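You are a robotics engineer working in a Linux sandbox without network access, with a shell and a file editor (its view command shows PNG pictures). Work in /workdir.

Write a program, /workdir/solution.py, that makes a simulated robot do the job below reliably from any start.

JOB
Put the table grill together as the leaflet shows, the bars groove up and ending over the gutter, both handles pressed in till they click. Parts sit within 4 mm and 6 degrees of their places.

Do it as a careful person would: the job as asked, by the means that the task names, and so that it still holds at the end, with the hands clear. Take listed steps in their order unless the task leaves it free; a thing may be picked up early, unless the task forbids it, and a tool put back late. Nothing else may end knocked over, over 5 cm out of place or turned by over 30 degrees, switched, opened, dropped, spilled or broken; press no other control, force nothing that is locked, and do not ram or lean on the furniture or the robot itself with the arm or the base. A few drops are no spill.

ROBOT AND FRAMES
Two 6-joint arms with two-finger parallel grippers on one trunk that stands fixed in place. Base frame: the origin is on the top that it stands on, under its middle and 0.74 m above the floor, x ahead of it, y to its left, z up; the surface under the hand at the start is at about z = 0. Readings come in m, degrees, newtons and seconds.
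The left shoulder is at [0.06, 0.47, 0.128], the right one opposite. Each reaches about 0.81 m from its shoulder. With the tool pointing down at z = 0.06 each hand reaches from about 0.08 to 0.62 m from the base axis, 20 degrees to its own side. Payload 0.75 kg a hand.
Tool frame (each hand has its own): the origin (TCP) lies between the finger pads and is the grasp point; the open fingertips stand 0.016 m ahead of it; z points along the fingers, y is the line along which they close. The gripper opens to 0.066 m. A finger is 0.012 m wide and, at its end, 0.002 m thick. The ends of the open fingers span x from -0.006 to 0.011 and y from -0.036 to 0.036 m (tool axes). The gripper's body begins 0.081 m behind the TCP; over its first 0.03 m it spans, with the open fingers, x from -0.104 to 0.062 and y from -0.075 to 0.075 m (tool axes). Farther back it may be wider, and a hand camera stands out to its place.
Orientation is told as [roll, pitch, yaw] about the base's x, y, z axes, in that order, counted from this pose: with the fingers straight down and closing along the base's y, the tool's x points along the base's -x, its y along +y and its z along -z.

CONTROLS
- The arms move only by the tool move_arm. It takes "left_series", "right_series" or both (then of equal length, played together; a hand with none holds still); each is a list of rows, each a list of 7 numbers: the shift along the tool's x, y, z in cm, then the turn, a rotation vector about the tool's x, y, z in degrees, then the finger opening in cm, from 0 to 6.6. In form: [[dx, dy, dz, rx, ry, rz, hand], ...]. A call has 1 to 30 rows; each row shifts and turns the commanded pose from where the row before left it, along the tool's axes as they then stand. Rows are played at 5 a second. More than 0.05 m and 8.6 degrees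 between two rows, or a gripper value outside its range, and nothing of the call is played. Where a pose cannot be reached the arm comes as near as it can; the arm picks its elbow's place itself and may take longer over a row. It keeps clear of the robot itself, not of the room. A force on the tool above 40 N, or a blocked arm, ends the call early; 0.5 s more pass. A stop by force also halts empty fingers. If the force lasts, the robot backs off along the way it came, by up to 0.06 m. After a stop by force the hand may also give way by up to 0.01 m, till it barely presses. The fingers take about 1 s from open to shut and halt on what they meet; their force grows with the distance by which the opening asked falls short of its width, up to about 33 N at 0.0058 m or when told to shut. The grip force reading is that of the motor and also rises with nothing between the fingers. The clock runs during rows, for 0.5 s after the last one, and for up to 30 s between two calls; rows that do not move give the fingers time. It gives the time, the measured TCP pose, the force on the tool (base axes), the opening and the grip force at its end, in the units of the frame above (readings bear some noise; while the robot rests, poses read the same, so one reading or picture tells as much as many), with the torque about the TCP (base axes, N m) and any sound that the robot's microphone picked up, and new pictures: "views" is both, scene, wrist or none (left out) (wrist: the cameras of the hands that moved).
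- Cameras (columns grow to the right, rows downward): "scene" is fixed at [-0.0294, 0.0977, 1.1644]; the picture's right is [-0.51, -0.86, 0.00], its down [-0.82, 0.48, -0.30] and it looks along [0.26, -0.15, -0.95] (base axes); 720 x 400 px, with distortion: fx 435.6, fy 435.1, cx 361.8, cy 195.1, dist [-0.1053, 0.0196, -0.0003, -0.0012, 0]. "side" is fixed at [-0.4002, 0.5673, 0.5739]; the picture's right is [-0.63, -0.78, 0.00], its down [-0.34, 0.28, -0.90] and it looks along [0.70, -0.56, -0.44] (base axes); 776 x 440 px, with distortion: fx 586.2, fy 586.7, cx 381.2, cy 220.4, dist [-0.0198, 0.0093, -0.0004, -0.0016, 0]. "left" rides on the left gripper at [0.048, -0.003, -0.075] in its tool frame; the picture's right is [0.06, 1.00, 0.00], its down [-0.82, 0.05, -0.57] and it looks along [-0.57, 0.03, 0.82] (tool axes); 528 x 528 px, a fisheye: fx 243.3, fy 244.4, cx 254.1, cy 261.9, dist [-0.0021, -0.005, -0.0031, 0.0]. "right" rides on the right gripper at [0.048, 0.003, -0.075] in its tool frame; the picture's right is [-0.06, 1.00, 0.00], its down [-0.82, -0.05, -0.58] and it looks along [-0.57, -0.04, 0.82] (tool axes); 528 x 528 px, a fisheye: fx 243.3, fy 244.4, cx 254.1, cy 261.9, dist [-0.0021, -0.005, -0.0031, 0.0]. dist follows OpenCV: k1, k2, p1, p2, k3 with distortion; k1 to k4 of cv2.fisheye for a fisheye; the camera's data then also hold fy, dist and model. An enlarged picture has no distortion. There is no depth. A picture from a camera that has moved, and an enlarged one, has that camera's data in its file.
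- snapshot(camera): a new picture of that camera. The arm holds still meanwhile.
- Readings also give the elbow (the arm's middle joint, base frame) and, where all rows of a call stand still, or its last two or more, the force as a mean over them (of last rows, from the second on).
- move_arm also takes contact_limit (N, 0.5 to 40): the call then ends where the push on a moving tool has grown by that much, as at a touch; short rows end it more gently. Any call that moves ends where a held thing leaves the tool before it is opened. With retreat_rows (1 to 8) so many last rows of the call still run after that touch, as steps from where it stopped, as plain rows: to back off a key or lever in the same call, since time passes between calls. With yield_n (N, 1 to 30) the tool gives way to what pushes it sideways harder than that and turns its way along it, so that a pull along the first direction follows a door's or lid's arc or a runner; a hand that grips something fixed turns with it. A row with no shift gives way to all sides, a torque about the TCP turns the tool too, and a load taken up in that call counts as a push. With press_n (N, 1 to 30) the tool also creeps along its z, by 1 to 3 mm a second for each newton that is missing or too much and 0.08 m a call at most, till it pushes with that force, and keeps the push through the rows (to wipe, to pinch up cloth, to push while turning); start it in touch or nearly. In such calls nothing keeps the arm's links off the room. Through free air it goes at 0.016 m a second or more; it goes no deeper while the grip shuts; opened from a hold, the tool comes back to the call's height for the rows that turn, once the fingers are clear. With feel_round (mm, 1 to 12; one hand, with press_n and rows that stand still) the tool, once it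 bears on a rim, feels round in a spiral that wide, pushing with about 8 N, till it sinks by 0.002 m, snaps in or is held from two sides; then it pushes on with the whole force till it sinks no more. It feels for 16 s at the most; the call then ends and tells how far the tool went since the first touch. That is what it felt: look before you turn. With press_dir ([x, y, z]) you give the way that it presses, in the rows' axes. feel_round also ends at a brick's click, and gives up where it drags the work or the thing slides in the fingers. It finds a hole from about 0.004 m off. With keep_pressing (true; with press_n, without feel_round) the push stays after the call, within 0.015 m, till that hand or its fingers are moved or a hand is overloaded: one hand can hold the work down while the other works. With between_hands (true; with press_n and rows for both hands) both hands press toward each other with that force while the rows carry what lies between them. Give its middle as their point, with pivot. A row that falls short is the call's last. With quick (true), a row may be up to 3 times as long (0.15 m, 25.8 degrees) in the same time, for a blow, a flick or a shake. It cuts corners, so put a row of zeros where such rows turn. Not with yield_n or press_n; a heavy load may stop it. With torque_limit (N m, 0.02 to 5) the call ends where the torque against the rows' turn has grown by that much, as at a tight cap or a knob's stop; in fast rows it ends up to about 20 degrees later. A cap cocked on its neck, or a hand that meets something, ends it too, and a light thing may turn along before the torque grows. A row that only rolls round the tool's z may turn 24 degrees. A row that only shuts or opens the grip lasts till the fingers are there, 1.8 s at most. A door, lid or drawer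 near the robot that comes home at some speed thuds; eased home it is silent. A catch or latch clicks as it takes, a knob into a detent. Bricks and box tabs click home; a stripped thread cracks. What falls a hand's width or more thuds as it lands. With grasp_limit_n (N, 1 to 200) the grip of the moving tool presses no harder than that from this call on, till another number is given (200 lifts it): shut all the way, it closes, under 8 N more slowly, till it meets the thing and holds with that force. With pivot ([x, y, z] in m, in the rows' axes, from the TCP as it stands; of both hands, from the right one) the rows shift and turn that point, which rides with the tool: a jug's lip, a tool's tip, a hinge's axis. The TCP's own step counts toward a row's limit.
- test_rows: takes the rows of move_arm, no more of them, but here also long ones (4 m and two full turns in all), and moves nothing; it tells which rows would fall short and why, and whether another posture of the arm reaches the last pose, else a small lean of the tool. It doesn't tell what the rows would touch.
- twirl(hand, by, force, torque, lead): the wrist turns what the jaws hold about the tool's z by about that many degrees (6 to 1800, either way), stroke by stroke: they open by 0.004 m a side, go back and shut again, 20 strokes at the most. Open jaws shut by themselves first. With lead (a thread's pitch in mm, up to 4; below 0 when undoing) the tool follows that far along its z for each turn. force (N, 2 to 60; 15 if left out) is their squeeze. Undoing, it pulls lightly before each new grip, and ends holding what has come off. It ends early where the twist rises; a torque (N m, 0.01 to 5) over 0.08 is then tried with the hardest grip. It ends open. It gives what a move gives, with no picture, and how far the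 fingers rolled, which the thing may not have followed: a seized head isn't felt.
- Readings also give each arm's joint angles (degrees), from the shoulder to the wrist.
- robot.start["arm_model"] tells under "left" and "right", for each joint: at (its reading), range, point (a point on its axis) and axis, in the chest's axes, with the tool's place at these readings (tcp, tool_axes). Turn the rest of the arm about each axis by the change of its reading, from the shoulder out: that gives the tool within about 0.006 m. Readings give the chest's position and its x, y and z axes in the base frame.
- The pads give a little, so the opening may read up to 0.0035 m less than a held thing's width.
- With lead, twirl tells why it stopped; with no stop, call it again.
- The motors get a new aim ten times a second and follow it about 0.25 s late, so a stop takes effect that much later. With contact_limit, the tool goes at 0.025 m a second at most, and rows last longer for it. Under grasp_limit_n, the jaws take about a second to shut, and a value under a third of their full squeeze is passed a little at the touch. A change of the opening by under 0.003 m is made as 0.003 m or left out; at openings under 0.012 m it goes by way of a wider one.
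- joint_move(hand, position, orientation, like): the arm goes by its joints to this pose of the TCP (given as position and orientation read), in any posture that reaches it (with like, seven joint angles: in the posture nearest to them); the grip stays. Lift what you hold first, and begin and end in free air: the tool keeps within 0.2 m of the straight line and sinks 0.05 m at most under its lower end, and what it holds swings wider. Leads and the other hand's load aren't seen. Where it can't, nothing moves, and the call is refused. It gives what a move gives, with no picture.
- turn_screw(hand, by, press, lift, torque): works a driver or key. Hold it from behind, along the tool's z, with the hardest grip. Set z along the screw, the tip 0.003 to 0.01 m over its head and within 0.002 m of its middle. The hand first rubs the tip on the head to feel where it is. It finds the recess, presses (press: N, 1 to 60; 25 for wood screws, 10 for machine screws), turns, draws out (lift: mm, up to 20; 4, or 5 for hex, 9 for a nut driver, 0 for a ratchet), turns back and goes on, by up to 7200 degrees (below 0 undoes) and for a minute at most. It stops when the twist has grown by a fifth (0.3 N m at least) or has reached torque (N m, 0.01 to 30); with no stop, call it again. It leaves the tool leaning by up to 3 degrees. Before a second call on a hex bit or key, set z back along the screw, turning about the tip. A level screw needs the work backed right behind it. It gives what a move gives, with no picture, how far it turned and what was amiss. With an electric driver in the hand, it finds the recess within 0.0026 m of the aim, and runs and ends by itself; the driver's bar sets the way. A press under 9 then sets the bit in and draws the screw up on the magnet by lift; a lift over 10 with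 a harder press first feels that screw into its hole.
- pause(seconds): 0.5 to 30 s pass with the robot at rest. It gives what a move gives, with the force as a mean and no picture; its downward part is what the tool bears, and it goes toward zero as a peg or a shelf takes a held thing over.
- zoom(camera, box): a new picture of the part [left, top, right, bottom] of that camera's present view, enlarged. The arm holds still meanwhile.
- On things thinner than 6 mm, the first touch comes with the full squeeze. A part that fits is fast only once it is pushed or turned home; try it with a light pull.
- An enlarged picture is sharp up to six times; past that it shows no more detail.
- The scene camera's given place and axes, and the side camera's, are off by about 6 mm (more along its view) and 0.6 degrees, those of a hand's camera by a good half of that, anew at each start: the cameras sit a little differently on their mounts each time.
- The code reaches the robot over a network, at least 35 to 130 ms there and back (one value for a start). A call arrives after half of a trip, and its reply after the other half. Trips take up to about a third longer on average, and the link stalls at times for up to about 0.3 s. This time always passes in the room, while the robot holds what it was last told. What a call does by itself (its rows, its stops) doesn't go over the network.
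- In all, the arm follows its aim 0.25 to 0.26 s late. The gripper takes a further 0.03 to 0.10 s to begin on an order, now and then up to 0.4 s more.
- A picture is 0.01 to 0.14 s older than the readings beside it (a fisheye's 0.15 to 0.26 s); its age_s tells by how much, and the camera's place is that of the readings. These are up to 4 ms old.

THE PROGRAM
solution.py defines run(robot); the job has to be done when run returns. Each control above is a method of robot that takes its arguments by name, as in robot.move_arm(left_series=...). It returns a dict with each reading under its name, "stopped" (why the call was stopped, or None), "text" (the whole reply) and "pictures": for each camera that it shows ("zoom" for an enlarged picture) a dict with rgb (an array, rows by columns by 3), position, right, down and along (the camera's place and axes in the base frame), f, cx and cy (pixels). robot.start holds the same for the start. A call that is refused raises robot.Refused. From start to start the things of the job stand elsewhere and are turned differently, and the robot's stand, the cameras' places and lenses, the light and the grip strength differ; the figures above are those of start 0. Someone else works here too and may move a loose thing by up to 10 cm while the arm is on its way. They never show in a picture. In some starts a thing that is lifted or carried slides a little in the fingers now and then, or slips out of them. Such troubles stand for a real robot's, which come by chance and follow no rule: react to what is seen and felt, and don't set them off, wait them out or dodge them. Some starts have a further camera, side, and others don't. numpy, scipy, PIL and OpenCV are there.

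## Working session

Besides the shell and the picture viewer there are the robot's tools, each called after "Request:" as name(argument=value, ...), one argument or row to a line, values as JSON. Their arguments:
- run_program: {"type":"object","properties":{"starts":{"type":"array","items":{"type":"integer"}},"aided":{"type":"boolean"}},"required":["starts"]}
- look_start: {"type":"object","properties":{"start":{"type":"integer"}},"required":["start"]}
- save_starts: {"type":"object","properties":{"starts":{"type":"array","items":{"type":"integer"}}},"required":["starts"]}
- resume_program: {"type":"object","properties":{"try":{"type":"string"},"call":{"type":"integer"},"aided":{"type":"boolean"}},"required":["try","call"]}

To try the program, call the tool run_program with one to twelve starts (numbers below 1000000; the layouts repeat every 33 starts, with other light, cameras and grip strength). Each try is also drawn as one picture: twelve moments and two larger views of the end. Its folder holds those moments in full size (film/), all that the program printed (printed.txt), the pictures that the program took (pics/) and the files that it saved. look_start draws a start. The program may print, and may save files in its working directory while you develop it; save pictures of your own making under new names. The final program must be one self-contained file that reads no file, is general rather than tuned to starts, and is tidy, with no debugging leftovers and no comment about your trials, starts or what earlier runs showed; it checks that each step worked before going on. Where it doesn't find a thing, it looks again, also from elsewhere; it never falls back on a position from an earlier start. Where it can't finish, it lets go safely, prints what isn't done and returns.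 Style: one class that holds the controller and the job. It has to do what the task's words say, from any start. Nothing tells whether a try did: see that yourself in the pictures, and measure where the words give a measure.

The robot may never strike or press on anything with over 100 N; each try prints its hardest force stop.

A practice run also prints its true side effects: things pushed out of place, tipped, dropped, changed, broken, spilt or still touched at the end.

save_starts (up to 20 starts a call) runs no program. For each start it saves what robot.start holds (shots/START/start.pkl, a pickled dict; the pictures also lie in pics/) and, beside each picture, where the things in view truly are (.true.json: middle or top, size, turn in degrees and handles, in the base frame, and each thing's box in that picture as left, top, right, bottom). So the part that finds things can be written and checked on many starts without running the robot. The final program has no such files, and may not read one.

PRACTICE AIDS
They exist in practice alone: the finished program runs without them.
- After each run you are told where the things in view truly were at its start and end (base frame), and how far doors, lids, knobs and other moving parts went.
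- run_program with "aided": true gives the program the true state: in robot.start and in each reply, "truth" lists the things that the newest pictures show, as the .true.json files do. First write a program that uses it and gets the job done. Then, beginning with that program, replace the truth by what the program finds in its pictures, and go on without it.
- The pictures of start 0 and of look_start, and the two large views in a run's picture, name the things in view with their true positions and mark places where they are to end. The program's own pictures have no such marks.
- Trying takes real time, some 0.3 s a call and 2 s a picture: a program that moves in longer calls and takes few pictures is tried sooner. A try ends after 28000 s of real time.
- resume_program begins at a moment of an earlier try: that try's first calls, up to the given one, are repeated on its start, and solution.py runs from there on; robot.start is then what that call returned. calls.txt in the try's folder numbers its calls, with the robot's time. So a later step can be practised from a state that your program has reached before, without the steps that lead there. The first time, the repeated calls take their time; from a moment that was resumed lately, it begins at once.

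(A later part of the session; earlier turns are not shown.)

Request:
run_program(
  starts=[197,170,187,194,188,166,167,186,184,192,180,169],
)

```text
start 197: the program ran to its end; ended at 1472 s after 791 calls; force stops 0; side effects: none; picture: runs/049_start197/film.png
truly, at the start (base frame, m): grill firebox middle [0.24, -0.143, 0.051], turned 5.0 degrees; fire brick middle [0.313, -0.314, 0.01], turned -2.0 degrees; fire brick middle [0.357, -0.421, 0.01], turned -4.0 degrees; ember pan middle [0.286, -0.539, 0.01], turned -4.0 degrees; grease cup middle [0.458, -0.339, 0.017], turned -5.0 degrees; grease gutter middle [0.522, -0.335, 0.009], turned -90.0 degrees; notched rail middle [0.46, 0.2, 0.02], turned -90.0 degrees; notched rail middle [0.55, 0.203, 0.015], turned -91.0 degrees; grooved grill bar middle [0.315, 0.295, 0.019], turned -90.0 degrees; grooved grill bar middle [0.218, 0.355, 0.009], turned 100.0 degrees; grooved grill bar middle [0.315, 0.219, 0.019], turned -90.0 degrees; grooved grill bar middle [0.315, 0.181, 0.019], turned -90.0 degrees; grooved grill bar middle [0.315, 0.143, 0.019], turned -90.0 degrees; grooved grill bar middle [0.315, 0.105, 0.019], turned -90.0 degrees; wooden grill handle middle [0.521, 0.007, 0.007], turned -124.0 degrees; wooden grill handle middle [0.585, -0.318, 0.007], turned -4.0 degrees
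truly, at the end (base frame, m): grill firebox middle [0.24, -0.143, 0.051], turned 5.0 degrees; fire brick middle [0.233, -0.086, 0.042], turned -175.0 degrees; fire brick middle [0.242, -0.155, 0.042], turned -175.0 degrees; ember pan middle [0.238, -0.122, 0.062], turned -175.0 degrees; grease cup middle [0.342, -0.216, 0.039], turned 137.0 degrees; grease gutter middle [0.247, -0.219, 0.075], turned 6.0 degrees; notched rail middle [0.244, -0.176, 0.093], turned 5.0 degrees; notched rail middle [0.233, -0.067, 0.098], turned 5.0 degrees; grooved grill bar middle [0.182, -0.134, 0.108], turned 6.0 degrees; grooved grill bar middle [0.144, -0.139, 0.108], turned -174.0 degrees; grooved grill bar middle [0.334, -0.121, 0.108], turned -174.0 degrees; grooved grill bar middle [0.296, -0.123, 0.108], turned 6.0 degrees; grooved grill bar middle [0.258, -0.129, 0.108], turned 6.0 degrees; grooved grill bar middle [0.22, -0.132, 0.108], turned 6.0 degrees; wooden grill handle middle [0.371, -0.109, 0.104], turned -175.0 degrees; wooden grill handle middle [0.104, -0.133, 0.104], turned -174.0 degrees
brick 1: the brick has gone
The grill is put together.

start 170: the program ran to its end; ended at 1466 s after 758 calls; force stops 0; side effects: none; picture: runs/049_start170/film.png
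truly, at the start (base frame, m): grill firebox middle [0.339, -0.1, 0.051], turned -95.0 degrees; fire brick middle [0.287, -0.298, 0.01], turned -3.0 degrees; fire brick middle [0.32, -0.382, 0.01], turned 0.0 degrees; ember pan middle [0.323, -0.518, 0.01], turned -19.0 degrees; grease cup middle [0.523, -0.453, 0.017], turned 19.0 degrees; grease gutter middle [0.533, -0.299, 0.009], turned -81.0 degrees; notched rail middle [0.46, 0.2, 0.02], turned -90.0 degrees; notched rail middle [0.51, 0.2, 0.02], turned -90.0 degrees; grooved grill bar middle [0.315, 0.295, 0.019], turned -90.0 degrees; grooved grill bar middle [0.262, 0.39, 0.009], turned 85.0 degrees; grooved grill bar middle [0.315, 0.219, 0.019], turned -90.0 degrees; grooved grill bar middle [0.315, 0.181, 0.019], turned -90.0 degrees; grooved grill bar middle [0.315, 0.143, 0.019], turned -90.0 degrees; grooved grill bar middle [0.655, 0.249, 0.009], turned 23.0 degrees; wooden grill handle middle [0.552, -0.005, 0.007], turned -175.0 degrees; wooden grill handle middle [0.567, -0.202, 0.007], turned -91.0 degrees
truly, at the end (base frame, m): grill firebox middle [0.339, -0.1, 0.051], turned -95.0 degrees; fire brick middle [0.396, -0.105, 0.042], turned -95.0 degrees; fire brick middle [0.327, -0.097, 0.042], turned -95.0 degrees; ember pan middle [0.361, -0.101, 0.062], turned -95.0 degrees; grease cup middle [0.25, -0.188, 0.039], turned 14.0 degrees; grease gutter middle [0.262, -0.092, 0.075], turned 85.0 degrees; notched rail middle [0.307, -0.097, 0.093], turned -95.0 degrees; notched rail middle [0.416, -0.106, 0.098], turned -95.0 degrees; grooved grill bar middle [0.361, -0.006, 0.108], turned 85.0 degrees; grooved grill bar middle [0.355, -0.082, 0.108], turned -95.0 degrees; grooved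 grill bar middle [0.347, -0.196, 0.108], turned -95.0 degrees; grooved grill bar middle [0.349, -0.158, 0.108], turned -95.0 degrees; grooved grill bar middle [0.351, -0.12, 0.108], turned -95.0 degrees; grooved grill bar middle [0.358, -0.044, 0.108], turned 85.0 degrees; wooden grill handle middle [0.351, -0.235, 0.104], turned 85.0 degrees; wooden grill handle middle [0.372, 0.032, 0.104], turned -95.0 degrees
The grill is put together.

start 187: the program ran to its end; ended at 3888 s after 1794 calls; force stops 0; side effects: none; picture: runs/049_start187/film.png
truly, at the start (base frame, m): grill firebox middle [0.299, -0.095, 0.051], turned -91.0 degrees; fire brick middle [0.318, -0.311, 0.01], turned 2.0 degrees; fire brick middle [0.332, -0.384, 0.01], turned 2.0 degrees; ember pan middle [0.387, -0.563, 0.01], turned -89.0 degrees; grease cup middle [0.503, -0.23, 0.017], turned 59.0 degrees; grease gutter middle [0.583, -0.358, 0.009], turned -10.0 degrees; notched rail middle [0.46, 0.2, 0.02], turned -90.0 degrees; notched rail middle [0.51, 0.2, 0.02], turned -90.0 degrees; grooved grill bar middle [0.231, 0.395, 0.009], turned 135.0 degrees; grooved grill bar middle [0.627, 0.251, 0.009], turned -35.0 degrees; grooved grill bar middle [0.315, 0.219, 0.019], turned -90.0 degrees; grooved grill bar middle [0.315, 0.181, 0.019], turned -90.0 degrees; grooved grill bar middle [0.315, 0.143, 0.019], turned -90.0 degrees; grooved grill bar middle [0.315, 0.105, 0.019], turned -90.0 degrees; wooden grill handle middle [0.563, 0.08, 0.007], turned 146.0 degrees; wooden grill handle middle [0.597, -0.04, 0.018], turned -39.0 degrees
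truly, at the end (base frame, m): grill firebox middle [0.3, -0.095, 0.051], turned -91.0 degrees; fire brick middle [0.357, -0.097, 0.042], turned -91.0 degrees; fire brick middle [0.287, -0.094, 0.042], turned 89.0 degrees; ember pan middle [0.323, -0.095, 0.062], turned 89.0 degrees; grease cup middle [0.216, -0.189, 0.039], turned -89.0 degrees; grease gutter middle [0.224, -0.091, 0.075], turned 89.0 degrees; notched rail middle [0.267, -0.095, 0.093], turned -91.0 degrees; notched rail middle [0.377, -0.097, 0.098], turned -91.0 degrees; grooved grill bar middle [0.315, -0.001, 0.108], turned -91.0 degrees; grooved grill bar middle [0.312, -0.191, 0.108], turned -91.0 degrees; grooved grill bar middle [0.314, -0.115, 0.108], turned -91.0 degrees; grooved grill bar middle [0.314, -0.077, 0.108], turned -91.0 degrees; grooved grill bar middle [0.316, -0.039, 0.108], turned 89.0 degrees; grooved grill bar middle [0.311, -0.153, 0.108], turned -91.0 degrees; wooden grill handle middle [0.325, 0.039, 0.104], turned 89.0 degrees; wooden grill handle middle [0.597, -0.04, 0.018], turned -39.0 degrees
grease cup: the cup has slipped out of the fingers
handle 2: the handle is not where it was seen
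handle 2: no handle is to be seen
handle 2: no handle is to be seen
handle 2: no handle is to be seen
handle 2: no handle is to be seen
handle 2: no handle is to be seen
handle 2: no handle is to be seen
handle 2: no handle is to be seen
handle 2: no handle is to be seen
handle 2: no handle is to be seen
handle 2: no handle is to be seen
handle 2: no handle is to be seen
Not done: handle 2.

start 194: the program ran to its end; ended at 1472 s after 784 calls; force stops 0; side effects: none; picture: runs/049_start194/film.png
truly, at the start (base frame, m): grill firebox middle [0.235, -0.052, 0.051], turned -95.0 degrees; fire brick middle [0.222, -0.258, 0.01], turned 0.0 degrees; fire brick middle [0.229, -0.328, 0.01], turned -2.0 degrees; ember pan middle [0.282, -0.512, 0.01], turned 132.0 degrees; grease cup middle [0.488, -0.377, 0.017], turned -28.0 degrees; grease gutter middle [0.429, -0.333, 0.009], turned -90.0 degrees; notched rail middle [0.41, 0.25, 0.02], turned -90.0 degrees; notched rail middle [0.496, 0.262, 0.015], turned -89.0 degrees; grooved grill bar middle [0.234, 0.384, 0.007], turned 90.0 degrees; grooved grill bar middle [0.265, 0.307, 0.019], turned -90.0 degrees; grooved grill bar middle [0.265, 0.269, 0.019], turned -90.0 degrees; grooved grill bar middle [0.265, 0.231, 0.019], turned -90.0 degrees; grooved grill bar middle [0.265, 0.193, 0.019], turned -90.0 degrees; grooved grill bar middle [0.265, 0.155, 0.019], turned -90.0 degrees; wooden grill handle middle [0.519, 0.048, 0.007], turned -166.0 degrees; wooden grill handle middle [0.451, -0.126, 0.007], turned 6.0 degrees
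truly, at the end (base frame, m): grill firebox middle [0.236, -0.052, 0.051], turned -95.0 degrees; fire brick middle [0.294, -0.058, 0.042], turned -95.0 degrees; fire brick middle [0.223, -0.049, 0.042], turned -95.0 degrees; ember pan middle [0.257, -0.053, 0.062], turned -95.0 degrees; grease cup middle [0.145, -0.139, 0.039], turned 13.0 degrees; grease gutter middle [0.16, -0.045, 0.075], turned -95.0 degrees; notched rail middle [0.204, -0.048, 0.093], turned 85.0 degrees; notched rail middle [0.313, -0.06, 0.098], turned -95.0 degrees; grooved grill bar middle [0.242, -0.148, 0.108], turned 84.0 degrees; grooved grill bar middle [0.245, -0.11, 0.108], turned -96.0 degrees; grooved grill bar middle [0.248, -0.072, 0.108], turned -96.0 degrees; grooved grill bar middle [0.257, 0.003, 0.108], turned 84.0 degrees; grooved grill bar middle [0.259, 0.041, 0.108], turned -96.0 degrees; grooved grill bar middle [0.252, -0.034, 0.108], turned 84.0 degrees; wooden grill handle middle [0.271, 0.08, 0.104], turned -95.0 degrees; wooden grill handle middle [0.245, -0.187, 0.104], turned -95.0 degrees
bar 5: out of reach
The grill is put together.

start 188: the program ran to its end; ended at 1572 s after 832 calls; force stops 0; side effects: none; picture: runs/049_start188/film.png
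truly, at the start (base frame, m): grill firebox middle [0.294, -0.09, 0.051], turned 83.0 degrees; fire brick middle [0.339, -0.309, 0.01], turned 3.0 degrees; fire brick middle [0.32, -0.382, 0.01], turned 0.0 degrees; ember pan middle [0.353, -0.539, 0.01], turned -137.0 degrees; grease cup middle [0.586, -0.409, 0.017], turned -52.0 degrees; grease gutter middle [0.515, -0.283, 0.009], turned -93.0 degrees; notched rail middle [0.453, 0.185, 0.02], turned -84.0 degrees; notched rail middle [0.574, 0.206, 0.015], turned -92.0 degrees; grooved grill bar middle [0.315, 0.295, 0.019], turned -90.0 degrees; grooved grill bar middle [0.315, 0.257, 0.019], turned -90.0 degrees; grooved grill bar middle [0.198, 0.36, 0.009], turned 96.0 degrees; grooved grill bar middle [0.315, 0.181, 0.019], turned -90.0 degrees; grooved grill bar middle [0.315, 0.143, 0.019], turned -90.0 degrees; grooved grill bar middle [0.315, 0.105, 0.019], turned -90.0 degrees; wooden grill handle middle [0.48, -0.099, 0.038], turned -143.0 degrees; wooden grill handle middle [0.527, 0.025, 0.007], turned 88.0 degrees
truly, at the end (base frame, m): grill firebox middle [0.196, -0.091, 0.051], turned 81.0 degrees; fire brick middle [0.21, -0.093, 0.042], turned 81.0 degrees; fire brick middle [0.14, -0.081, 0.042], turned 81.0 degrees; ember pan middle [0.173, -0.088, 0.062], turned 81.0 degrees; grease cup middle [0.292, -0.007, 0.039], turned 133.0 degrees; grease gutter middle [0.271, -0.102, 0.075], turned -99.0 degrees; notched rail middle [0.229, -0.095, 0.093], turned -99.0 degrees; notched rail middle [0.12, -0.079, 0.098], turned -99.0 degrees; grooved grill bar middle [0.173, -0.145, 0.108], turned 81.0 degrees; grooved grill bar middle [0.167, -0.182, 0.108], turned 81.0 degrees; grooved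 grill bar middle [0.186, -0.07, 0.108], turned -99.0 degrees; grooved grill bar middle [0.178, -0.107, 0.108], turned -99.0 degrees; grooved grill bar middle [0.189, -0.032, 0.108], turned 81.0 degrees; grooved grill bar middle [0.197, 0.005, 0.108], turned -99.0 degrees; wooden grill handle middle [0.194, 0.045, 0.104], turned -99.0 degrees; wooden grill handle middle [0.154, -0.22, 0.104], turned -99.0 degrees
brick 1: the firebox is not where it was seen
brick 2: the brick does not sit right
lower rail: the rail has shifted in the fingers
bar 3: the bar is not clearly seen at its seat
The grill is put together.

start 166: the program ran to its end; ended at 1602 s after 800 calls; force stops 0; side effects: none; picture: runs/049_start166/film.png
truly, at the start (base frame, m): grill firebox middle [0.311, 0.049, 0.051], turned 178.0 degrees; fire brick middle [0.188, -0.161, 0.01], turned -10.0 degrees; fire brick middle [0.416, -0.264, 0.01], turned -91.0 degrees; ember pan middle [0.256, -0.384, 0.01], turned 78.0 degrees; grease cup middle [0.592, -0.317, 0.017], turned -88.0 degrees; grease gutter middle [0.516, -0.213, 0.009], turned -89.0 degrees; notched rail middle [0.442, 0.314, 0.015], turned -90.0 degrees; notched rail middle [0.51, 0.3, 0.02], turned -90.0 degrees; grooved grill bar middle [0.315, 0.395, 0.019], turned -90.0 degrees; grooved grill bar middle [0.315, 0.357, 0.019], turned -90.0 degrees; grooved grill bar middle [0.315, 0.319, 0.019], turned -90.0 degrees; grooved grill bar middle [0.615, 0.361, 0.009], turned 16.0 degrees; grooved grill bar middle [0.315, 0.243, 0.019], turned -90.0 degrees; grooved grill bar middle [0.315, 0.205, 0.019], turned -90.0 degrees; wooden grill handle middle [0.525, 0.043, 0.04], turned -90.0 degrees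; wooden grill handle middle [0.537, 0.103, 0.007], turned -154.0 degrees
truly, at the end (base frame, m): grill firebox middle [0.311, 0.048, 0.051], turned 178.0 degrees; fire brick middle [0.31, -0.01, 0.042], turned 178.0 degrees; fire brick middle [0.31, 0.06, 0.042], turned 178.0 degrees; ember pan middle [0.31, 0.025, 0.062], turned -2.0 degrees; grease cup middle [0.217, 0.131, 0.039], turned 165.0 degrees; grease gutter middle [0.315, 0.124, 0.075], turned 178.0 degrees; notched rail middle [0.309, -0.03, 0.098], turned -2.0 degrees; notched rail middle [0.312, 0.08, 0.093], turned -1.0 degrees; grooved grill bar middle [0.368, 0.032, 0.108], turned 178.0 degrees; grooved grill bar middle [0.292, 0.033, 0.108], turned -2.0 degrees; grooved grill bar middle [0.33, 0.033, 0.108], turned -2.0 degrees; grooved grill bar middle [0.406, 0.03, 0.108], turned -2.0 degrees; grooved grill bar middle [0.254, 0.034, 0.108], turned -2.0 degrees; grooved grill bar middle [0.216, 0.036, 0.108], turned -2.0 degrees; wooden grill handle middle [0.444, 0.022, 0.104], turned -1.0 degrees; wooden grill handle middle [0.176, 0.029, 0.104], turned 178.0 degrees
brick 1: the brick is not where it was seen
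bar 3: the bar has slipped out of the fingers
The grill is put together.

start 167: the program ran to its end; ended at 1532 s after 749 calls; force stops 0; side effects: none; picture: runs/049_start167/film.png
truly, at the start (base frame, m): grill firebox middle [0.267, 0.077, 0.051], turned -178.0 degrees; fire brick middle [0.383, -0.112, 0.01], turned 2.0 degrees; fire brick middle [0.307, -0.185, 0.01], turned 2.0 degrees; ember pan middle [0.179, -0.295, 0.01], turned -178.0 degrees; grease cup middle [0.48, 0.019, 0.017], turned -44.0 degrees; grease gutter middle [0.48, -0.297, 0.009], turned -176.0 degrees; notched rail middle [0.426, 0.392, 0.002], turned -90.0 degrees; notched rail middle [0.51, 0.4, 0.02], turned -90.0 degrees; grooved grill bar middle [0.259, 0.59, 0.009], turned -163.0 degrees; grooved grill bar middle [0.315, 0.457, 0.019], turned -90.0 degrees; grooved grill bar middle [0.315, 0.419, 0.019], turned -90.0 degrees; grooved grill bar middle [0.571, 0.363, 0.009], turned 15.0 degrees; grooved grill bar middle [0.315, 0.343, 0.019], turned -90.0 degrees; grooved grill bar middle [0.315, 0.305, 0.019], turned -90.0 degrees; wooden grill handle middle [0.525, 0.231, 0.007], turned 91.0 degrees; wooden grill handle middle [0.555, 0.021, 0.007], turned 177.0 degrees
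truly, at the end (base frame, m): grill firebox middle [0.266, 0.075, 0.051], turned -178.0 degrees; fire brick middle [0.265, 0.088, 0.042], turned -178.0 degrees; fire brick middle [0.269, 0.018, 0.042], turned -178.0 degrees; ember pan middle [0.267, 0.055, 0.062], turned 2.0 degrees; grease cup middle [0.168, 0.154, 0.039], turned 2.0 degrees; grease gutter middle [0.265, 0.151, 0.075], turned -178.0 degrees; notched rail middle [0.265, 0.108, 0.093], turned -178.0 degrees; notched rail middle [0.268, -0.002, 0.098], turned 1.0 degrees; grooved grill bar middle [0.323, 0.063, 0.108], turned 1.0 degrees; grooved grill bar middle [0.248, 0.06, 0.108], turned -179.0 degrees; grooved grill bar middle [0.286, 0.061, 0.108], turned -179.0 degrees; grooved grill bar middle [0.361, 0.064, 0.108], turned -179.0 degrees; grooved grill bar middle [0.21, 0.059, 0.108], turned -179.0 degrees; grooved grill bar middle [0.172, 0.057, 0.108], turned -179.0 degrees; wooden grill handle middle [0.401, 0.057, 0.104], turned 2.0 degrees; wooden grill handle middle [0.133, 0.049, 0.104], turned 2.0 degrees
lower rail: the rail had to be pushed free
bar 2: the bar has shifted in the fingers
The grill is put together.

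start 186: the program ran to its end; ended at 5586 s after 2794 calls; force stops 0; side effects: none; picture: runs/049_start186/film.png
truly, at the start (base frame, m): grill firebox middle [0.287, -0.087, 0.051], turned -85.0 degrees; fire brick middle [0.293, -0.298, 0.01], turned 9.0 degrees; fire brick middle [0.32, -0.382, 0.01], turned 0.0 degrees; ember pan middle [0.442, -0.569, 0.01], turned 58.0 degrees; grease cup middle [0.581, -0.373, 0.017], turned -41.0 degrees; grease gutter middle [0.479, -0.29, 0.009], turned 98.0 degrees; notched rail middle [0.431, 0.21, 0.015], turned -91.0 degrees; notched rail middle [0.51, 0.2, 0.02], turned -90.0 degrees; grooved grill bar middle [0.315, 0.295, 0.019], turned -90.0 degrees; grooved grill bar middle [0.315, 0.257, 0.019], turned -90.0 degrees; grooved grill bar middle [0.315, 0.219, 0.019], turned -90.0 degrees; grooved grill bar middle [0.315, 0.181, 0.019], turned -90.0 degrees; grooved grill bar middle [0.315, 0.143, 0.019], turned -90.0 degrees; grooved grill bar middle [0.315, 0.105, 0.019], turned -90.0 degrees; wooden grill handle middle [0.581, -0.277, 0.011], turned 147.0 degrees; wooden grill handle middle [0.625, 0.194, 0.007], turned -109.0 degrees
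truly, at the end (base frame, m): grill firebox middle [0.196, -0.1, 0.051], turned -82.0 degrees; fire brick middle [0.378, -0.087, 0.01], turned 79.0 degrees; fire brick middle [0.32, -0.382, 0.01], turned 0.0 degrees; ember pan middle [0.442, -0.569, 0.01], turned 58.0 degrees; grease cup middle [0.581, -0.373, 0.017], turned -41.0 degrees; grease gutter middle [0.479, -0.291, 0.009], turned 99.0 degrees; notched rail middle [0.431, 0.21, 0.015], turned -91.0 degrees; notched rail middle [0.51, 0.2, 0.02], turned -90.0 degrees; grooved grill bar middle [0.315, 0.295, 0.019], turned -90.0 degrees; grooved grill bar middle [0.315, 0.257, 0.019], turned -90.0 degrees; grooved grill bar middle [0.315, 0.219, 0.019], turned -90.0 degrees; grooved grill bar middle [0.315, 0.181, 0.019], turned -90.0 degrees; grooved grill bar middle [0.315, 0.143, 0.019], turned -90.0 degrees; grooved grill bar middle [0.315, 0.105, 0.019], turned -90.0 degrees; wooden grill handle middle [0.581, -0.277, 0.011], turned 147.0 degrees; wooden grill handle middle [0.625, 0.194, 0.007], turned -109.0 degrees
brick 1: the firebox is not where it was seen
brick 1: the brick does not get to its seat
brick 1: no place to put the brick down
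brick 1: the brick does not get to its seat
brick 1: the brick has slipped out of the fingers
brick 1: the brick does not get to its seat
brick 1: the brick does not lie on the table
brick 1: the brick does not get to its seat
brick 1: the brick does not get to its seat
brick 1: the brick has slipped out of the fingers
brick 1: the brick does not get to its seat
brick 1: the brick does not get to its seat
brick 2: the brick has gone
brick 2: the brick does not get to its seat
brick 2: the brick does not get to its seat
brick 2: the brick does not get to its seat
brick 2: the brick has slipped out of the fingers
brick 2: the brick does not get to its seat
brick 2: the brick does not get to its seat
brick 2: the brick does not get to its seat
brick 2: the brick does not get to its seat
brick 2: the brick does not lie on the table
brick 2: the brick does not get to its seat
brick 2: the brick has slipped out of the fingers
Not done: brick 1, brick 2, ember pan, grease cup, gutter, upper rail, lower rail, bar 1, bar 2, bar 3, bar 4, bar 5, bar 6, handle 1, handle 2.

start 184: the program ran to its end; ended at 1476 s after 764 calls; force stops 0; side effects: none; picture: runs/049_start184/film.png
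truly, at the start (base frame, m): grill firebox middle [0.327, 0.116, 0.051], turned 88.0 degrees; fire brick middle [0.316, -0.082, 0.01], turned 0.0 degrees; fire brick middle [0.316, -0.221, 0.01], turned 12.0 degrees; ember pan middle [0.389, -0.399, 0.01], turned -152.0 degrees; grease cup middle [0.56, -0.023, 0.017], turned -88.0 degrees; grease gutter middle [0.493, -0.115, 0.009], turned -100.0 degrees; notched rail middle [0.46, 0.4, 0.02], turned -90.0 degrees; notched rail middle [0.51, 0.4, 0.02], turned -90.0 degrees; grooved grill bar middle [0.315, 0.495, 0.019], turned -90.0 degrees; grooved grill bar middle [0.315, 0.457, 0.019], turned -90.0 degrees; grooved grill bar middle [0.215, 0.586, 0.009], turned 105.0 degrees; grooved grill bar middle [0.315, 0.381, 0.019], turned -90.0 degrees; grooved grill bar middle [0.315, 0.343, 0.019], turned -90.0 degrees; grooved grill bar middle [0.594, 0.43, 0.009], turned -21.0 degrees; wooden grill handle middle [0.596, -0.178, 0.007], turned -126.0 degrees; wooden grill handle middle [0.6, 0.153, 0.016], turned 180.0 degrees
truly, at the end (base frame, m): grill firebox middle [0.327, 0.116, 0.051], turned 88.0 degrees; fire brick middle [0.27, 0.117, 0.042], turned 88.0 degrees; fire brick middle [0.339, 0.117, 0.042], turned 88.0 degrees; ember pan middle [0.305, 0.117, 0.062], turned 88.0 degrees; grease cup middle [0.412, 0.209, 0.039], turned 164.0 degrees; grease gutter middle [0.404, 0.114, 0.075], turned -92.0 degrees; notched rail middle [0.25, 0.118, 0.098], turned -92.0 degrees; notched rail middle [0.36, 0.114, 0.093], turned -92.0 degrees; grooved grill bar middle [0.316, 0.21, 0.108], turned 88.0 degrees; grooved grill bar middle [0.314, 0.172, 0.108], turned -92.0 degrees; grooved grill bar middle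 [0.311, 0.058, 0.108], turned 88.0 degrees; grooved grill bar middle [0.312, 0.134, 0.108], turned -92.0 degrees; grooved grill bar middle [0.314, 0.096, 0.108], turned 88.0 degrees; grooved grill bar middle [0.309, 0.021, 0.108], turned -92.0 degrees; wooden grill handle middle [0.309, 0.251, 0.104], turned 88.0 degrees; wooden grill handle middle [0.3, -0.017, 0.104], turned 87.0 degrees
lower rail: the rail does not sit right
bar 2: the bar has shifted in the fingers
The grill is put together.

start 192: the program ran to its end; ended at 1653 s after 861 calls; force stops 0; side effects: none; picture: runs/049_start192/film.png
truly, at the start (base frame, m): grill firebox middle [0.213, 0.047, 0.051], turned -76.0 degrees; fire brick middle [0.448, -0.112, 0.01], turned 102.0 degrees; fire brick middle [0.202, -0.184, 0.01], turned -9.0 degrees; ember pan middle [0.296, -0.356, 0.01], turned -171.0 degrees; grease cup middle [0.404, 0.033, 0.017], turned 80.0 degrees; grease gutter middle [0.546, -0.154, 0.009], turned -89.0 degrees; notched rail middle [0.46, 0.4, 0.02], turned -90.0 degrees; notched rail middle [0.51, 0.4, 0.02], turned -90.0 degrees; grooved grill bar middle [0.288, 0.584, 0.007], turned 56.0 degrees; grooved grill bar middle [0.315, 0.457, 0.019], turned -90.0 degrees; grooved grill bar middle [0.315, 0.419, 0.019], turned -90.0 degrees; grooved grill bar middle [0.315, 0.381, 0.019], turned -90.0 degrees; grooved grill bar middle [0.315, 0.343, 0.019], turned -90.0 degrees; grooved grill bar middle [0.315, 0.305, 0.019], turned -90.0 degrees; wooden grill handle middle [0.424, 0.167, 0.007], turned 151.0 degrees; wooden grill handle middle [0.559, 0.315, 0.009], turned 179.0 degrees
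truly, at the end (base frame, m): grill firebox middle [0.213, 0.047, 0.051], turned -76.0 degrees; fire brick middle [0.27, 0.061, 0.042], turned -76.0 degrees; fire brick middle [0.201, 0.043, 0.042], turned -76.0 degrees; ember pan middle [0.234, 0.054, 0.062], turned 104.0 degrees; grease cup middle [0.157, -0.066, 0.039], turned -9.0 degrees; grease gutter middle [0.137, 0.03, 0.075], turned -76.0 degrees; notched rail middle [0.288, 0.066, 0.098], turned 104.0 degrees; notched rail middle [0.181, 0.039, 0.093], turned 104.0 degrees; grooved grill bar middle [0.25, -0.042, 0.108], turned -76.0 degrees; grooved grill bar middle [0.24, -0.005, 0.108], turned 104.0 degrees; grooved grill bar middle [0.233, 0.032, 0.108], turned 104.0 degrees; grooved grill bar middle [0.223, 0.069, 0.108], turned 104.0 degrees; grooved grill bar middle [0.212, 0.106, 0.108], turned 104.0 degrees; grooved grill bar middle [0.202, 0.142, 0.108], turned -76.0 degrees; wooden grill handle middle [0.202, 0.182, 0.104], turned 105.0 degrees; wooden grill handle middle [0.267, -0.077, 0.104], turned 104.0 degrees
brick 1: the brick does not sit right
ember pan: the pan has slipped out of the fingers
handle 2: the handle has slipped out of the fingers
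The grill is put together.

start 180: the program ran to its end; ended at 1475 s after 753 calls; force stops 0; side effects: none; picture: runs/049_start180/film.png
truly, at the start (base frame, m): grill firebox middle [0.325, -0.043, 0.051], turned -86.0 degrees; fire brick middle [0.241, -0.251, 0.01], turned -173.0 degrees; fire brick middle [0.26, -0.338, 0.01], turned 3.0 degrees; ember pan middle [0.29, -0.509, 0.01], turned -49.0 degrees; grease cup middle [0.431, -0.319, 0.017], turned 147.0 degrees; grease gutter middle [0.522, -0.285, 0.009], turned -90.0 degrees; notched rail middle [0.46, 0.25, 0.02], turned -90.0 degrees; notched rail middle [0.532, 0.238, 0.015], turned -90.0 degrees; grooved grill bar middle [0.315, 0.345, 0.019], turned -90.0 degrees; grooved grill bar middle [0.315, 0.307, 0.019], turned -90.0 degrees; grooved grill bar middle [0.315, 0.269, 0.019], turned -90.0 degrees; grooved grill bar middle [0.315, 0.231, 0.019], turned -90.0 degrees; grooved grill bar middle [0.247, 0.412, 0.009], turned -81.0 degrees; grooved grill bar middle [0.315, 0.155, 0.019], turned -90.0 degrees; wooden grill handle middle [0.629, -0.335, 0.007], turned 86.0 degrees; wooden grill handle middle [0.51, -0.119, 0.036], turned 138.0 degrees
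truly, at the end (base frame, m): grill firebox middle [0.328, -0.04, 0.051], turned -86.0 degrees; fire brick middle [0.314, -0.041, 0.042], turned -86.0 degrees; fire brick middle [0.386, -0.037, 0.042], turned -86.0 degrees; ember pan middle [0.351, -0.037, 0.062], turned -86.0 degrees; grease cup middle [0.254, -0.142, 0.039], turned 3.0 degrees; grease gutter middle [0.252, -0.044, 0.075], turned 94.0 degrees; notched rail middle [0.296, -0.044, 0.093], turned 94.0 degrees; notched rail middle [0.406, -0.035, 0.098], turned -86.0 degrees; grooved grill bar middle [0.338, 0.017, 0.108], turned 95.0 degrees; grooved grill bar middle [0.342, -0.021, 0.108], turned 95.0 degrees; grooved grill bar middle [0.344, -0.059, 0.108], turned -85.0 degrees; grooved grill bar middle [0.345, -0.097, 0.108], turned -85.0 degrees; grooved grill bar middle [0.337, 0.055, 0.108], turned 95.0 degrees; grooved grill bar middle [0.35, -0.135, 0.108], turned 95.0 degrees; wooden grill handle middle [0.36, -0.172, 0.104], turned -86.0 degrees; wooden grill handle middle [0.341, 0.095, 0.104], turned 94.0 degrees
bar 1: the bar has shifted in the fingers
bar 4: out of reach
The grill is put together.

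start 169: the program ran to its end; ended at 1252 s after 686 calls; force stops 0; side effects: none; picture: runs/049_start169/film.png
truly, at the start (base frame, m): grill firebox middle [0.33, 0.029, 0.051], turned -88.0 degrees; fire brick middle [0.34, -0.19, 0.01], turned 2.0 degrees; fire brick middle [0.337, -0.284, 0.01], turned -12.0 degrees; ember pan middle [0.358, -0.478, 0.01], turned 69.0 degrees; grease cup middle [0.58, -0.268, 0.017], turned 99.0 degrees; grease gutter middle [0.5, -0.196, 0.009], turned 92.0 degrees; notched rail middle [0.46, 0.3, 0.02], turned -90.0 degrees; notched rail middle [0.549, 0.313, 0.015], turned -99.0 degrees; grooved grill bar middle [0.347, 0.448, 0.007], turned -48.0 degrees; grooved grill bar middle [0.315, 0.357, 0.019], turned -90.0 degrees; grooved grill bar middle [0.315, 0.319, 0.019], turned -90.0 degrees; grooved grill bar middle [0.315, 0.281, 0.019], turned -90.0 degrees; grooved grill bar middle [0.315, 0.243, 0.019], turned -90.0 degrees; grooved grill bar middle [0.315, 0.205, 0.019], turned -90.0 degrees; wooden grill handle middle [0.525, 0.043, 0.04], turned -90.0 degrees; wooden grill handle middle [0.548, 0.131, 0.007], turned 19.0 degrees
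truly, at the end (base frame, m): grill firebox middle [0.332, 0.032, 0.051], turned -88.0 degrees; fire brick middle [0.389, 0.033, 0.042], turned 92.0 degrees; fire brick middle [0.32, 0.032, 0.042], turned 92.0 degrees; ember pan middle [0.355, 0.032, 0.062], turned -88.0 degrees; grease cup middle [0.253, -0.067, 0.039], turned 130.0 degrees; grease gutter middle [0.256, 0.031, 0.075], turned -89.0 degrees; notched rail middle [0.299, 0.031, 0.093], turned 92.0 degrees; notched rail middle [0.409, 0.034, 0.098], turned -88.0 degrees; grooved grill bar middle [0.343, 0.127, 0.108], turned -89.0 degrees; grooved grill bar middle [0.345, 0.09, 0.108], turned 91.0 degrees; grooved grill bar middle [0.348, -0.024, 0.108], turned 91.0 degrees; grooved grill bar middle [0.347, 0.014, 0.108], turned -89.0 degrees; grooved grill bar middle [0.346, 0.052, 0.108], turned 91.0 degrees; grooved grill bar middle [0.351, -0.062, 0.108], turned -89.0 degrees; wooden grill handle middle [0.351, 0.166, 0.104], turned -88.0 degrees; wooden grill handle middle [0.358, -0.102, 0.104], turned 92.0 degrees
The grill is put together.
```

```bash
cd /workdir && cmp solution.py tools/final_048.py && echo "solution == final_048"; ls runs/049_start187/pics | grep -v json | tail -60 | tr '\n' ' '; sed -n '344,595p' src/f_job.py
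```

```text
solution == final_048
891_left.png 892_zoom.png 895_right.png 896_zoom.png 899_left.png 900_zoom.png 903_right.png 904_zoom.png 907_left.png 910_right.png 914_scene.png 915_zoom.png 916_zoom.png 917_zoom.png 918_zoom.png 919_zoom.png 920_zoom.png 921_zoom.png 922_zoom.png 923_zoom.png 924_zoom.png 928_left.png 930_left.png 931_zoom.png 933_left.png 935_left.png 937_left.png 938_zoom.png 940_left.png 941_zoom.png 943_left.png 944_zoom.png 946_left.png 947_zoom.png 951_right.png 952_zoom.png 954_right.png 955_zoom.png 957_right.png 958_zoom.png 962_left.png 963_zoom.png 966_right.png 967_zoom.png 970_left.png 971_zoom.png 974_right.png 975_zoom.png 978_left.png 979_zoom.png 981_left.png 982_zoom.png 984_left.png 985_zoom.png 987_left.png 988_zoom.png 991_right.png 992_zoom.png 996_left.png 997_zoom.png         """A chart of the table from the scene camera, with both arms out of the way: the whole, then enlarged parts."""
        for hand in self.hands:
            self.retire(hand, out_of_sight=True)
        views = [make_view(self.robot.snapshot(camera="scene")["pictures"]["scene"])]
        whole = views[0]
        grid = np.stack(np.meshgrid(*(np.arange(a, b, 0.02) for a, b in zip(*TABLE)), [0.0]), -1).reshape(-1, 3)
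        pixels = project(whole, apply(inv(whole.T), grid))
        pixels = pixels[in_view(whole, pixels, 0)]
        size = whole.size / np.clip(whole.T[2, 3] / whole.f[0] / 0.0008, 2, 6)

        def starts(values, axis):
            count = int(max(0, np.ceil((np.ptp(values) - size[axis]) / (size[axis] - 8)))) + 1
            return np.linspace(values.min(), values.max() - size[axis], count).clip(0, whole.size[axis] - size[axis])

        for y in starts(pixels[:, 1], 1):
            for x in starts(pixels[np.abs(pixels[:, 1] - y - size[1] / 2) < size[1] / 2 + 3, 0], 0):
                area = [int(x), int(y), int(x + size[0]), int(y + size[1])]
                views.append(make_view(self.robot.zoom(camera="scene", box=area)["pictures"]["zoom"]))
        for view in views:
            view.T = self.scene_error @ view.T
        chart = make_chart(views, *TABLE)
        if self.first_views:
            earlier = [Record(**vars(first) | {"T": view.T}) for first, view in zip(self.first_views, views)]
            chart.vacant = unchanged(chart, make_chart(earlier, *TABLE)) * uncovered(chart, self.things)
        return chart

    def take_stock(self, kind):
        """Finds anew everything that is not built in, and searches on where a part of this kind is missing."""
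        steady = self.placed and self.sight_firebox()
        chart = self.scan()
        leaflet = [t for t in self.things if t.kind == "leaflet"]
        seen = [] if steady else survey(chart, {"firebox": 1}, leaflet)
        if not steady:
            self.adopt((seen or self.look_around("firebox"))[0].T)
        known = (leaflet or find_leaflet(chart, self.firebox)) + [self.firebox, *self.placed.values()]
        found = self.list_things(chart, known, kind)
        self.first_views = self.first_views or chart.views
        if not steady:
            self.calibrate()
        if seen:
            errors = [level(self.firebox.T) @ spin(z=z) @ inv(level(seen[0].T)) for z in (0, 180)]
            error = max(errors, key=np.trace)
            self.scene_error = error @ self.scene_error
            for thing in found:
                thing.T = error @ thing.T
        if number_of(kind, self.things) < STOCK[kind]:
            self.seek(kind, chart, [t for t in found if not among(t, self.things)])
        if number_of(kind, self.things) >= STOCK[kind] and self.placed:
            self.check_grill()

    def list_things(self, chart, known, kind):
        """Renews the list of things from a chart. Gives the finds, with the weak new ones of this kind left unlisted.

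        A thing that was listed before stays where too few of its kind are clearly seen now.
        """
        found = survey(chart, {each: count - number_of(each, known) for each, count in STOCK.items()}, known)
        found = [t for t in found if not any(alike(t, phantom) for phantom in self.phantoms)]
        for thing in found:
            before = next((t for t in self.things if alike(t, thing)), None)
            thing.merit = before.merit if before else UNSETTLED * bool(self.things)
        listed = [t for t in found if t.kind != kind or t.merit < UNSETTLED / 3 or t.score > 0.55]
        clear = known + [t for t in listed if t.score > 0.6]
        missed = [t for t in self.things if number_of(t.kind, clear) < STOCK.get(t.kind, 0) and not among(t, known)
                  and not any(alike(t, f, 0.03) or (f.kind == t.kind and near_by(t, f, 0.005)) for f in listed)]
        self.things = known + listed + missed
        return found

    def adopt(self, T):
        """Takes this for the pose of the firebox, with all that is built into it."""
        self.firebox = self.firebox or Record(kind="firebox")
        self.firebox.T = level(T)
        for thing in self.placed.values():
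            thing.T = self.firebox.T @ thing.within
        self.loosen_firebox(12, 1.5)

    def calibrate(self):
        """Learns each arm's errors, and the firebox's place and which way round it stands, from pictures of it."""
        lead = 0.0
        for hand in self.hands:
            self.retire(hand)
            good, bad, needed = 0, 0, max(8 - hand.anchors, 2)
            while good < needed and bad < good + 5:
                distances, margin = ((0.22, 0.34), 0.03) if good > 1 else ((0.3, 0.36), 0.039)
                sight = self.go_and_look(hand, self.firebox, (), distances, 40, margin)
                good, bad = good + sight.anchored, bad + (not sight.anchored)
                if sight.anchored:
                    right, wrong = (fit_pose([sight], SHAPES["firebox"], self.firebox.T @ spin(z=z), spread(1, 0.3), 8)
                                    for z in (0, 180))
                    lead += conviction(right) - conviction(wrong)
                if lead < -15:
                    self.adopt(self.firebox.T @ spin(z=180))
                    lead = -lead
            self.retire(hand)
            if good < 0.6 * needed:
                raise Lost("the firebox is not where it was seen")

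    def sight_firebox(self):
        """Two sights of the firebox, if it still stands about where it stood."""
        sights = []
        for hand in self.hands * 2:
            if len(sights) < 2:
                self.retire(self.other(hand))
                self.loosen_firebox(2, 0.7)
                sight = self.go_and_look(hand, self.firebox, (), (0.22, 0.32), 45)
                sights += [sight] * sight.anchored
        return sights

    def check_grill(self):
        """Looks over the parts that are built in. Those that are seen to have left their seats count as loose again."""
        sights = self.sight_firebox()
        if not sights:
            raise Lost("the firebox is not where it was")
        for step in reversed(STEPS):
            thing = self.placed.get(step.name)
            if not thing or any(t.kind in COVERS.get(step.kind, ()) for t in self.placed.values()):
                continue
            wide = [Record(**vars(sight) | {"blockers": sight.hands + self.solids(thing)}) for sight in sights]
            if self.is_astray(wide, step, thing) and not (step.kind == "handle" and thing.home):
                hand, closer = self.nearest_hand(thing.T), []
                self.retire(self.other(hand))
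                for _ in range(2):
                    closer.append(self.go_and_look(hand, thing, closer))
                if self.is_astray(closer, step, thing):
                    thing.merit = UNSETTLED
                    del self.placed[step.name]

    def is_astray(self, sights, step, thing):
        """Whether the sights show that a part has left its seat."""
        fit = fit_near(sights, thing.kind, self.firebox.T @ thing.within, 2)
        distance, angle = mismatch(thing.kind, fit.T, self.firebox.T @ step.seat)
        return fit.count > 12 and (min(fit.support, fit.firmness) < 0.42 or distance > 3.3 * MM or angle > 5 * DEG)

    def close_charts(self):
        """Charts from the hand cameras, one after the other: where something fell, then all over the table."""
        spots = [thing.T[:2, 3] for thing in self.fallen]
        spots += itertools.product((0.42, 0.2), (0.12, -0.12, 0.36, -0.36))
        for spot in np.array(spots):
            target = Record(kind="cup", T=pose([*spot, 0.03]))
            hand = self.nearest_hand(target.T)
            self.retire(self.other(hand))
            with contextlib.suppress(Trouble):
                sight = self.go_and_look(hand, target, (), (0.3, 0.36), 55)
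                sight.wide.T = sight.camera
                yield make_chart([sight.wide], spot - 0.22, spot + 0.22)

    def look_around(self, kind):
        for chart in self.close_charts():
            if found := survey(chart, {kind: 1}, []):
                return found
        raise Lost(f"the {kind} is not to be seen")

    def seek(self, kind, chart, doubtful):
        """Looks for a part that may have fallen onto other things, till a closer look bears out one of the finds."""
        for count, chart in enumerate(itertools.chain([chart], self.close_charts())):
            finds = strays(chart, kind, self.things)[:6]
            finds.sort(key=lambda find: 0.2 * sum(alike(find, phantom) for phantom in self.phantoms) - find.score)
            others = [t for t in doubtful if not any(alike(t, find) for find in finds[:3])]
            for thing in finds[:1] if count else finds[:3] + others:
                thing.merit = UNSETTLED
                self.things.append(thing)
                try:
                    return self.inspect(self.nearest_hand(thing.T), thing)
                except Trouble:
                    self.forget(thing)

    def refit(self, thing, sights):
        """The best fit of a loose thing to the sights, over the ways that it may lie."""
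        def fitted(poses, shift, turn, tries):
            fits = [fit_pose(sights, SHAPES[kind], T, spread(shift, turn, T[:3, :3]), tries) for T in poses]
            for fit in fits:
                fit.firmness -= 24 * np.clip(unrest(kind, fit.T[None], solids)[0] - 0.003, 0, 0.015)
                fit.firmness -= 1.5 * max(0.2 - grip_colouring(sights, fit.T), 0) if kind == "handle" else 0
            return [fit for fit in fits if apply(fit.T, SHAPES[kind].corners)[:, 2].min() > -0.009
                    and not any(alike(Record(kind=kind, T=fit.T), t, 0.01) for t in others)]

        def leaning(T, roll):
            return leanings(kind, T @ middle @ spin(x=roll) @ inv(middle), eye, solids)

        kind, solids, others = thing.kind, self.solids(thing), [t for t in self.things if t is not thing]
        eye, middle = thing.T[:3, 3] + UP if thing.eye is None else thing.eye, pose(middle_of(kind, np.eye(4)))
        fits = [Record(T=thing.T, support=0, firmness=0, count=1000, each=np.zeros(len(sights)))]
        fits += fitted(rolled(kind, thing.T, eye), 5, (9, 5, 5) if kind == "handle" else (5, 1.5, 2), 48)
        best = max(fits, key=conviction)
        if min(*best.each[-2:], best.firmness + 0.05) < 0.55 or thing.merit > UNSETTLED / 3 or self.failures:
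            for roll in range(0, 180 if kind == "brick" else 360, 30):
                fits += fitted(leaning(thing.T, roll)[:3], 7, (12, 4, 3), 16)
            best = max(fits, key=conviction)
            if best.support + best.firmness < 1.2:
                for T, side, roll in itertools.product((thing.T, best.T), (-30, -15, 15, 30), (0, 90, 180, 270)):
                    fits += fitted(leaning(shifted(T, level(T)[:3, 1] * side * MM), roll)[:1], 7, (20, 4, 4), 16)
                best = max(fits, key=conviction)
            best = max([best] + fitted([best.T], 4, (8, 2, 2), 48), key=conviction)
        if best.firmness < 0.66:
            best = max([best] + fitted(slid(best.T), 2.5, 2, 16), key=conviction)
        if kind == "handle":
            poses = [best.T @ spin(x=roll) for roll in (-30, -15, 0, 15, 30, 150, 165, 180, 195, 210)]
            best = max([best] + fitted(poses, 1.5, (7, 2, 2), 16), key=conviction)
        return best

    def inspect(self, hand, thing):
        """Measures a loose thing and its neighbours from two sides."""
        self.retire(self.other(hand))
        sights, grill = [], [(SHAPES[t.kind], t.T) for t in (self.firebox, *self.placed.values())]
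        while True:
            sight = self.go_and_look(hand, thing, sights)
            sight.colour = beside_table(np.log(sight.wide.image), sight.wide.image.max(-1) > 24)
            explain(sight, grill)
            sights.append(sight)
            if len(sights) < 2:
                continue
            fit = self.refit(thing, sights)
            quality = (fit.support + fit.firmness) / 2
            merit = min(quality, fit.firmness + 0.05)
            if min(merit, *fit.each[-2:]) > 0.5 or (len(sights) == 4 and merit > 0.46):
                break
            if min(quality, fit.each[-1]) < 0.35 or len(sights) == 4:
                self.phantoms.append(Record(kind=thing.kind, T=thing.T))
                self.forget(thing)
                raise Lost(f"the {thing.kind} is not where it was seen")
        thing.T, thing.eye = fit.T, None
        for near in self.things:
            loose = near.kind != "leaflet" and not among(near, [thing, self.firebox, *self.placed.values()])
            if loose and near_by(thing, near, 0.035):
                wide = [Record(view=s.wide, camera=s.camera, doubt=None, blockers=s.hands + self.solids(near))
                        for s in sights]
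                fit = fit_pose(wide, SHAPES[near.kind], near.T, spread(4, (4, 1.5, 2), near.T[:3, :3]), 24)
                if fit.support > 0.5 and fit.count > 25:
                    near.T = fit.T

    def weigh_up(self, hand):
        """Measures how the part lies in the hand, with its own camera and the other hand's; gives the sights."""
        def fitted(hold, shift, turn, tries):
            roll = turn / 3 + (10 if thing.kind in ("handle", "pan") else 1)
            covariance = spread((shift, shift / 2, shift), (roll, turn, turn / 2), self.tool(hand)[:3, :3])
            return fit_pose(sights, SHAPES[thing.kind], self.tool(hand) @ hold, covariance, tries)

        thing, tips, sights = hand.load, pose([0, 0, 8 * MM]), []
        for attempt in range(3):
            own = self.sight(hand, hand.lens, hand.q, thing)
            sights.append(self.go_and_look(self.other(hand), thing, [own, *sights], (0.18, 0.28), lowest=0))
            if not attempt:
                sights.insert(0, self.look(hand, thing))
            fit, rivals = fitted(hand.hold, 2.5, 3, 48), [fitted(hand.hold, 9, 14, 200)]
            if max(fit.support, rivals[0].support) < 0.55:
                rivals += [fitted(tips @ spin(y=y) @ inv(tips) @ hand.hold, 9, 8, 48) for y in range(-165, 181, 15)]
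            fit = max([fit] + [rival for rival in rivals if rival.support > fit.support + 0.03], key=conviction)
            if min(fit.support, fit.each[-1]) > 0.5:
                thing.T, hand.hold = fit.T, inv(self.tool(hand)) @ fit.T
                return sights
        raise Lost(f"the {thing.kind} is not to be seen in the hand")

    # ------------------------------------------------------------ planning
```

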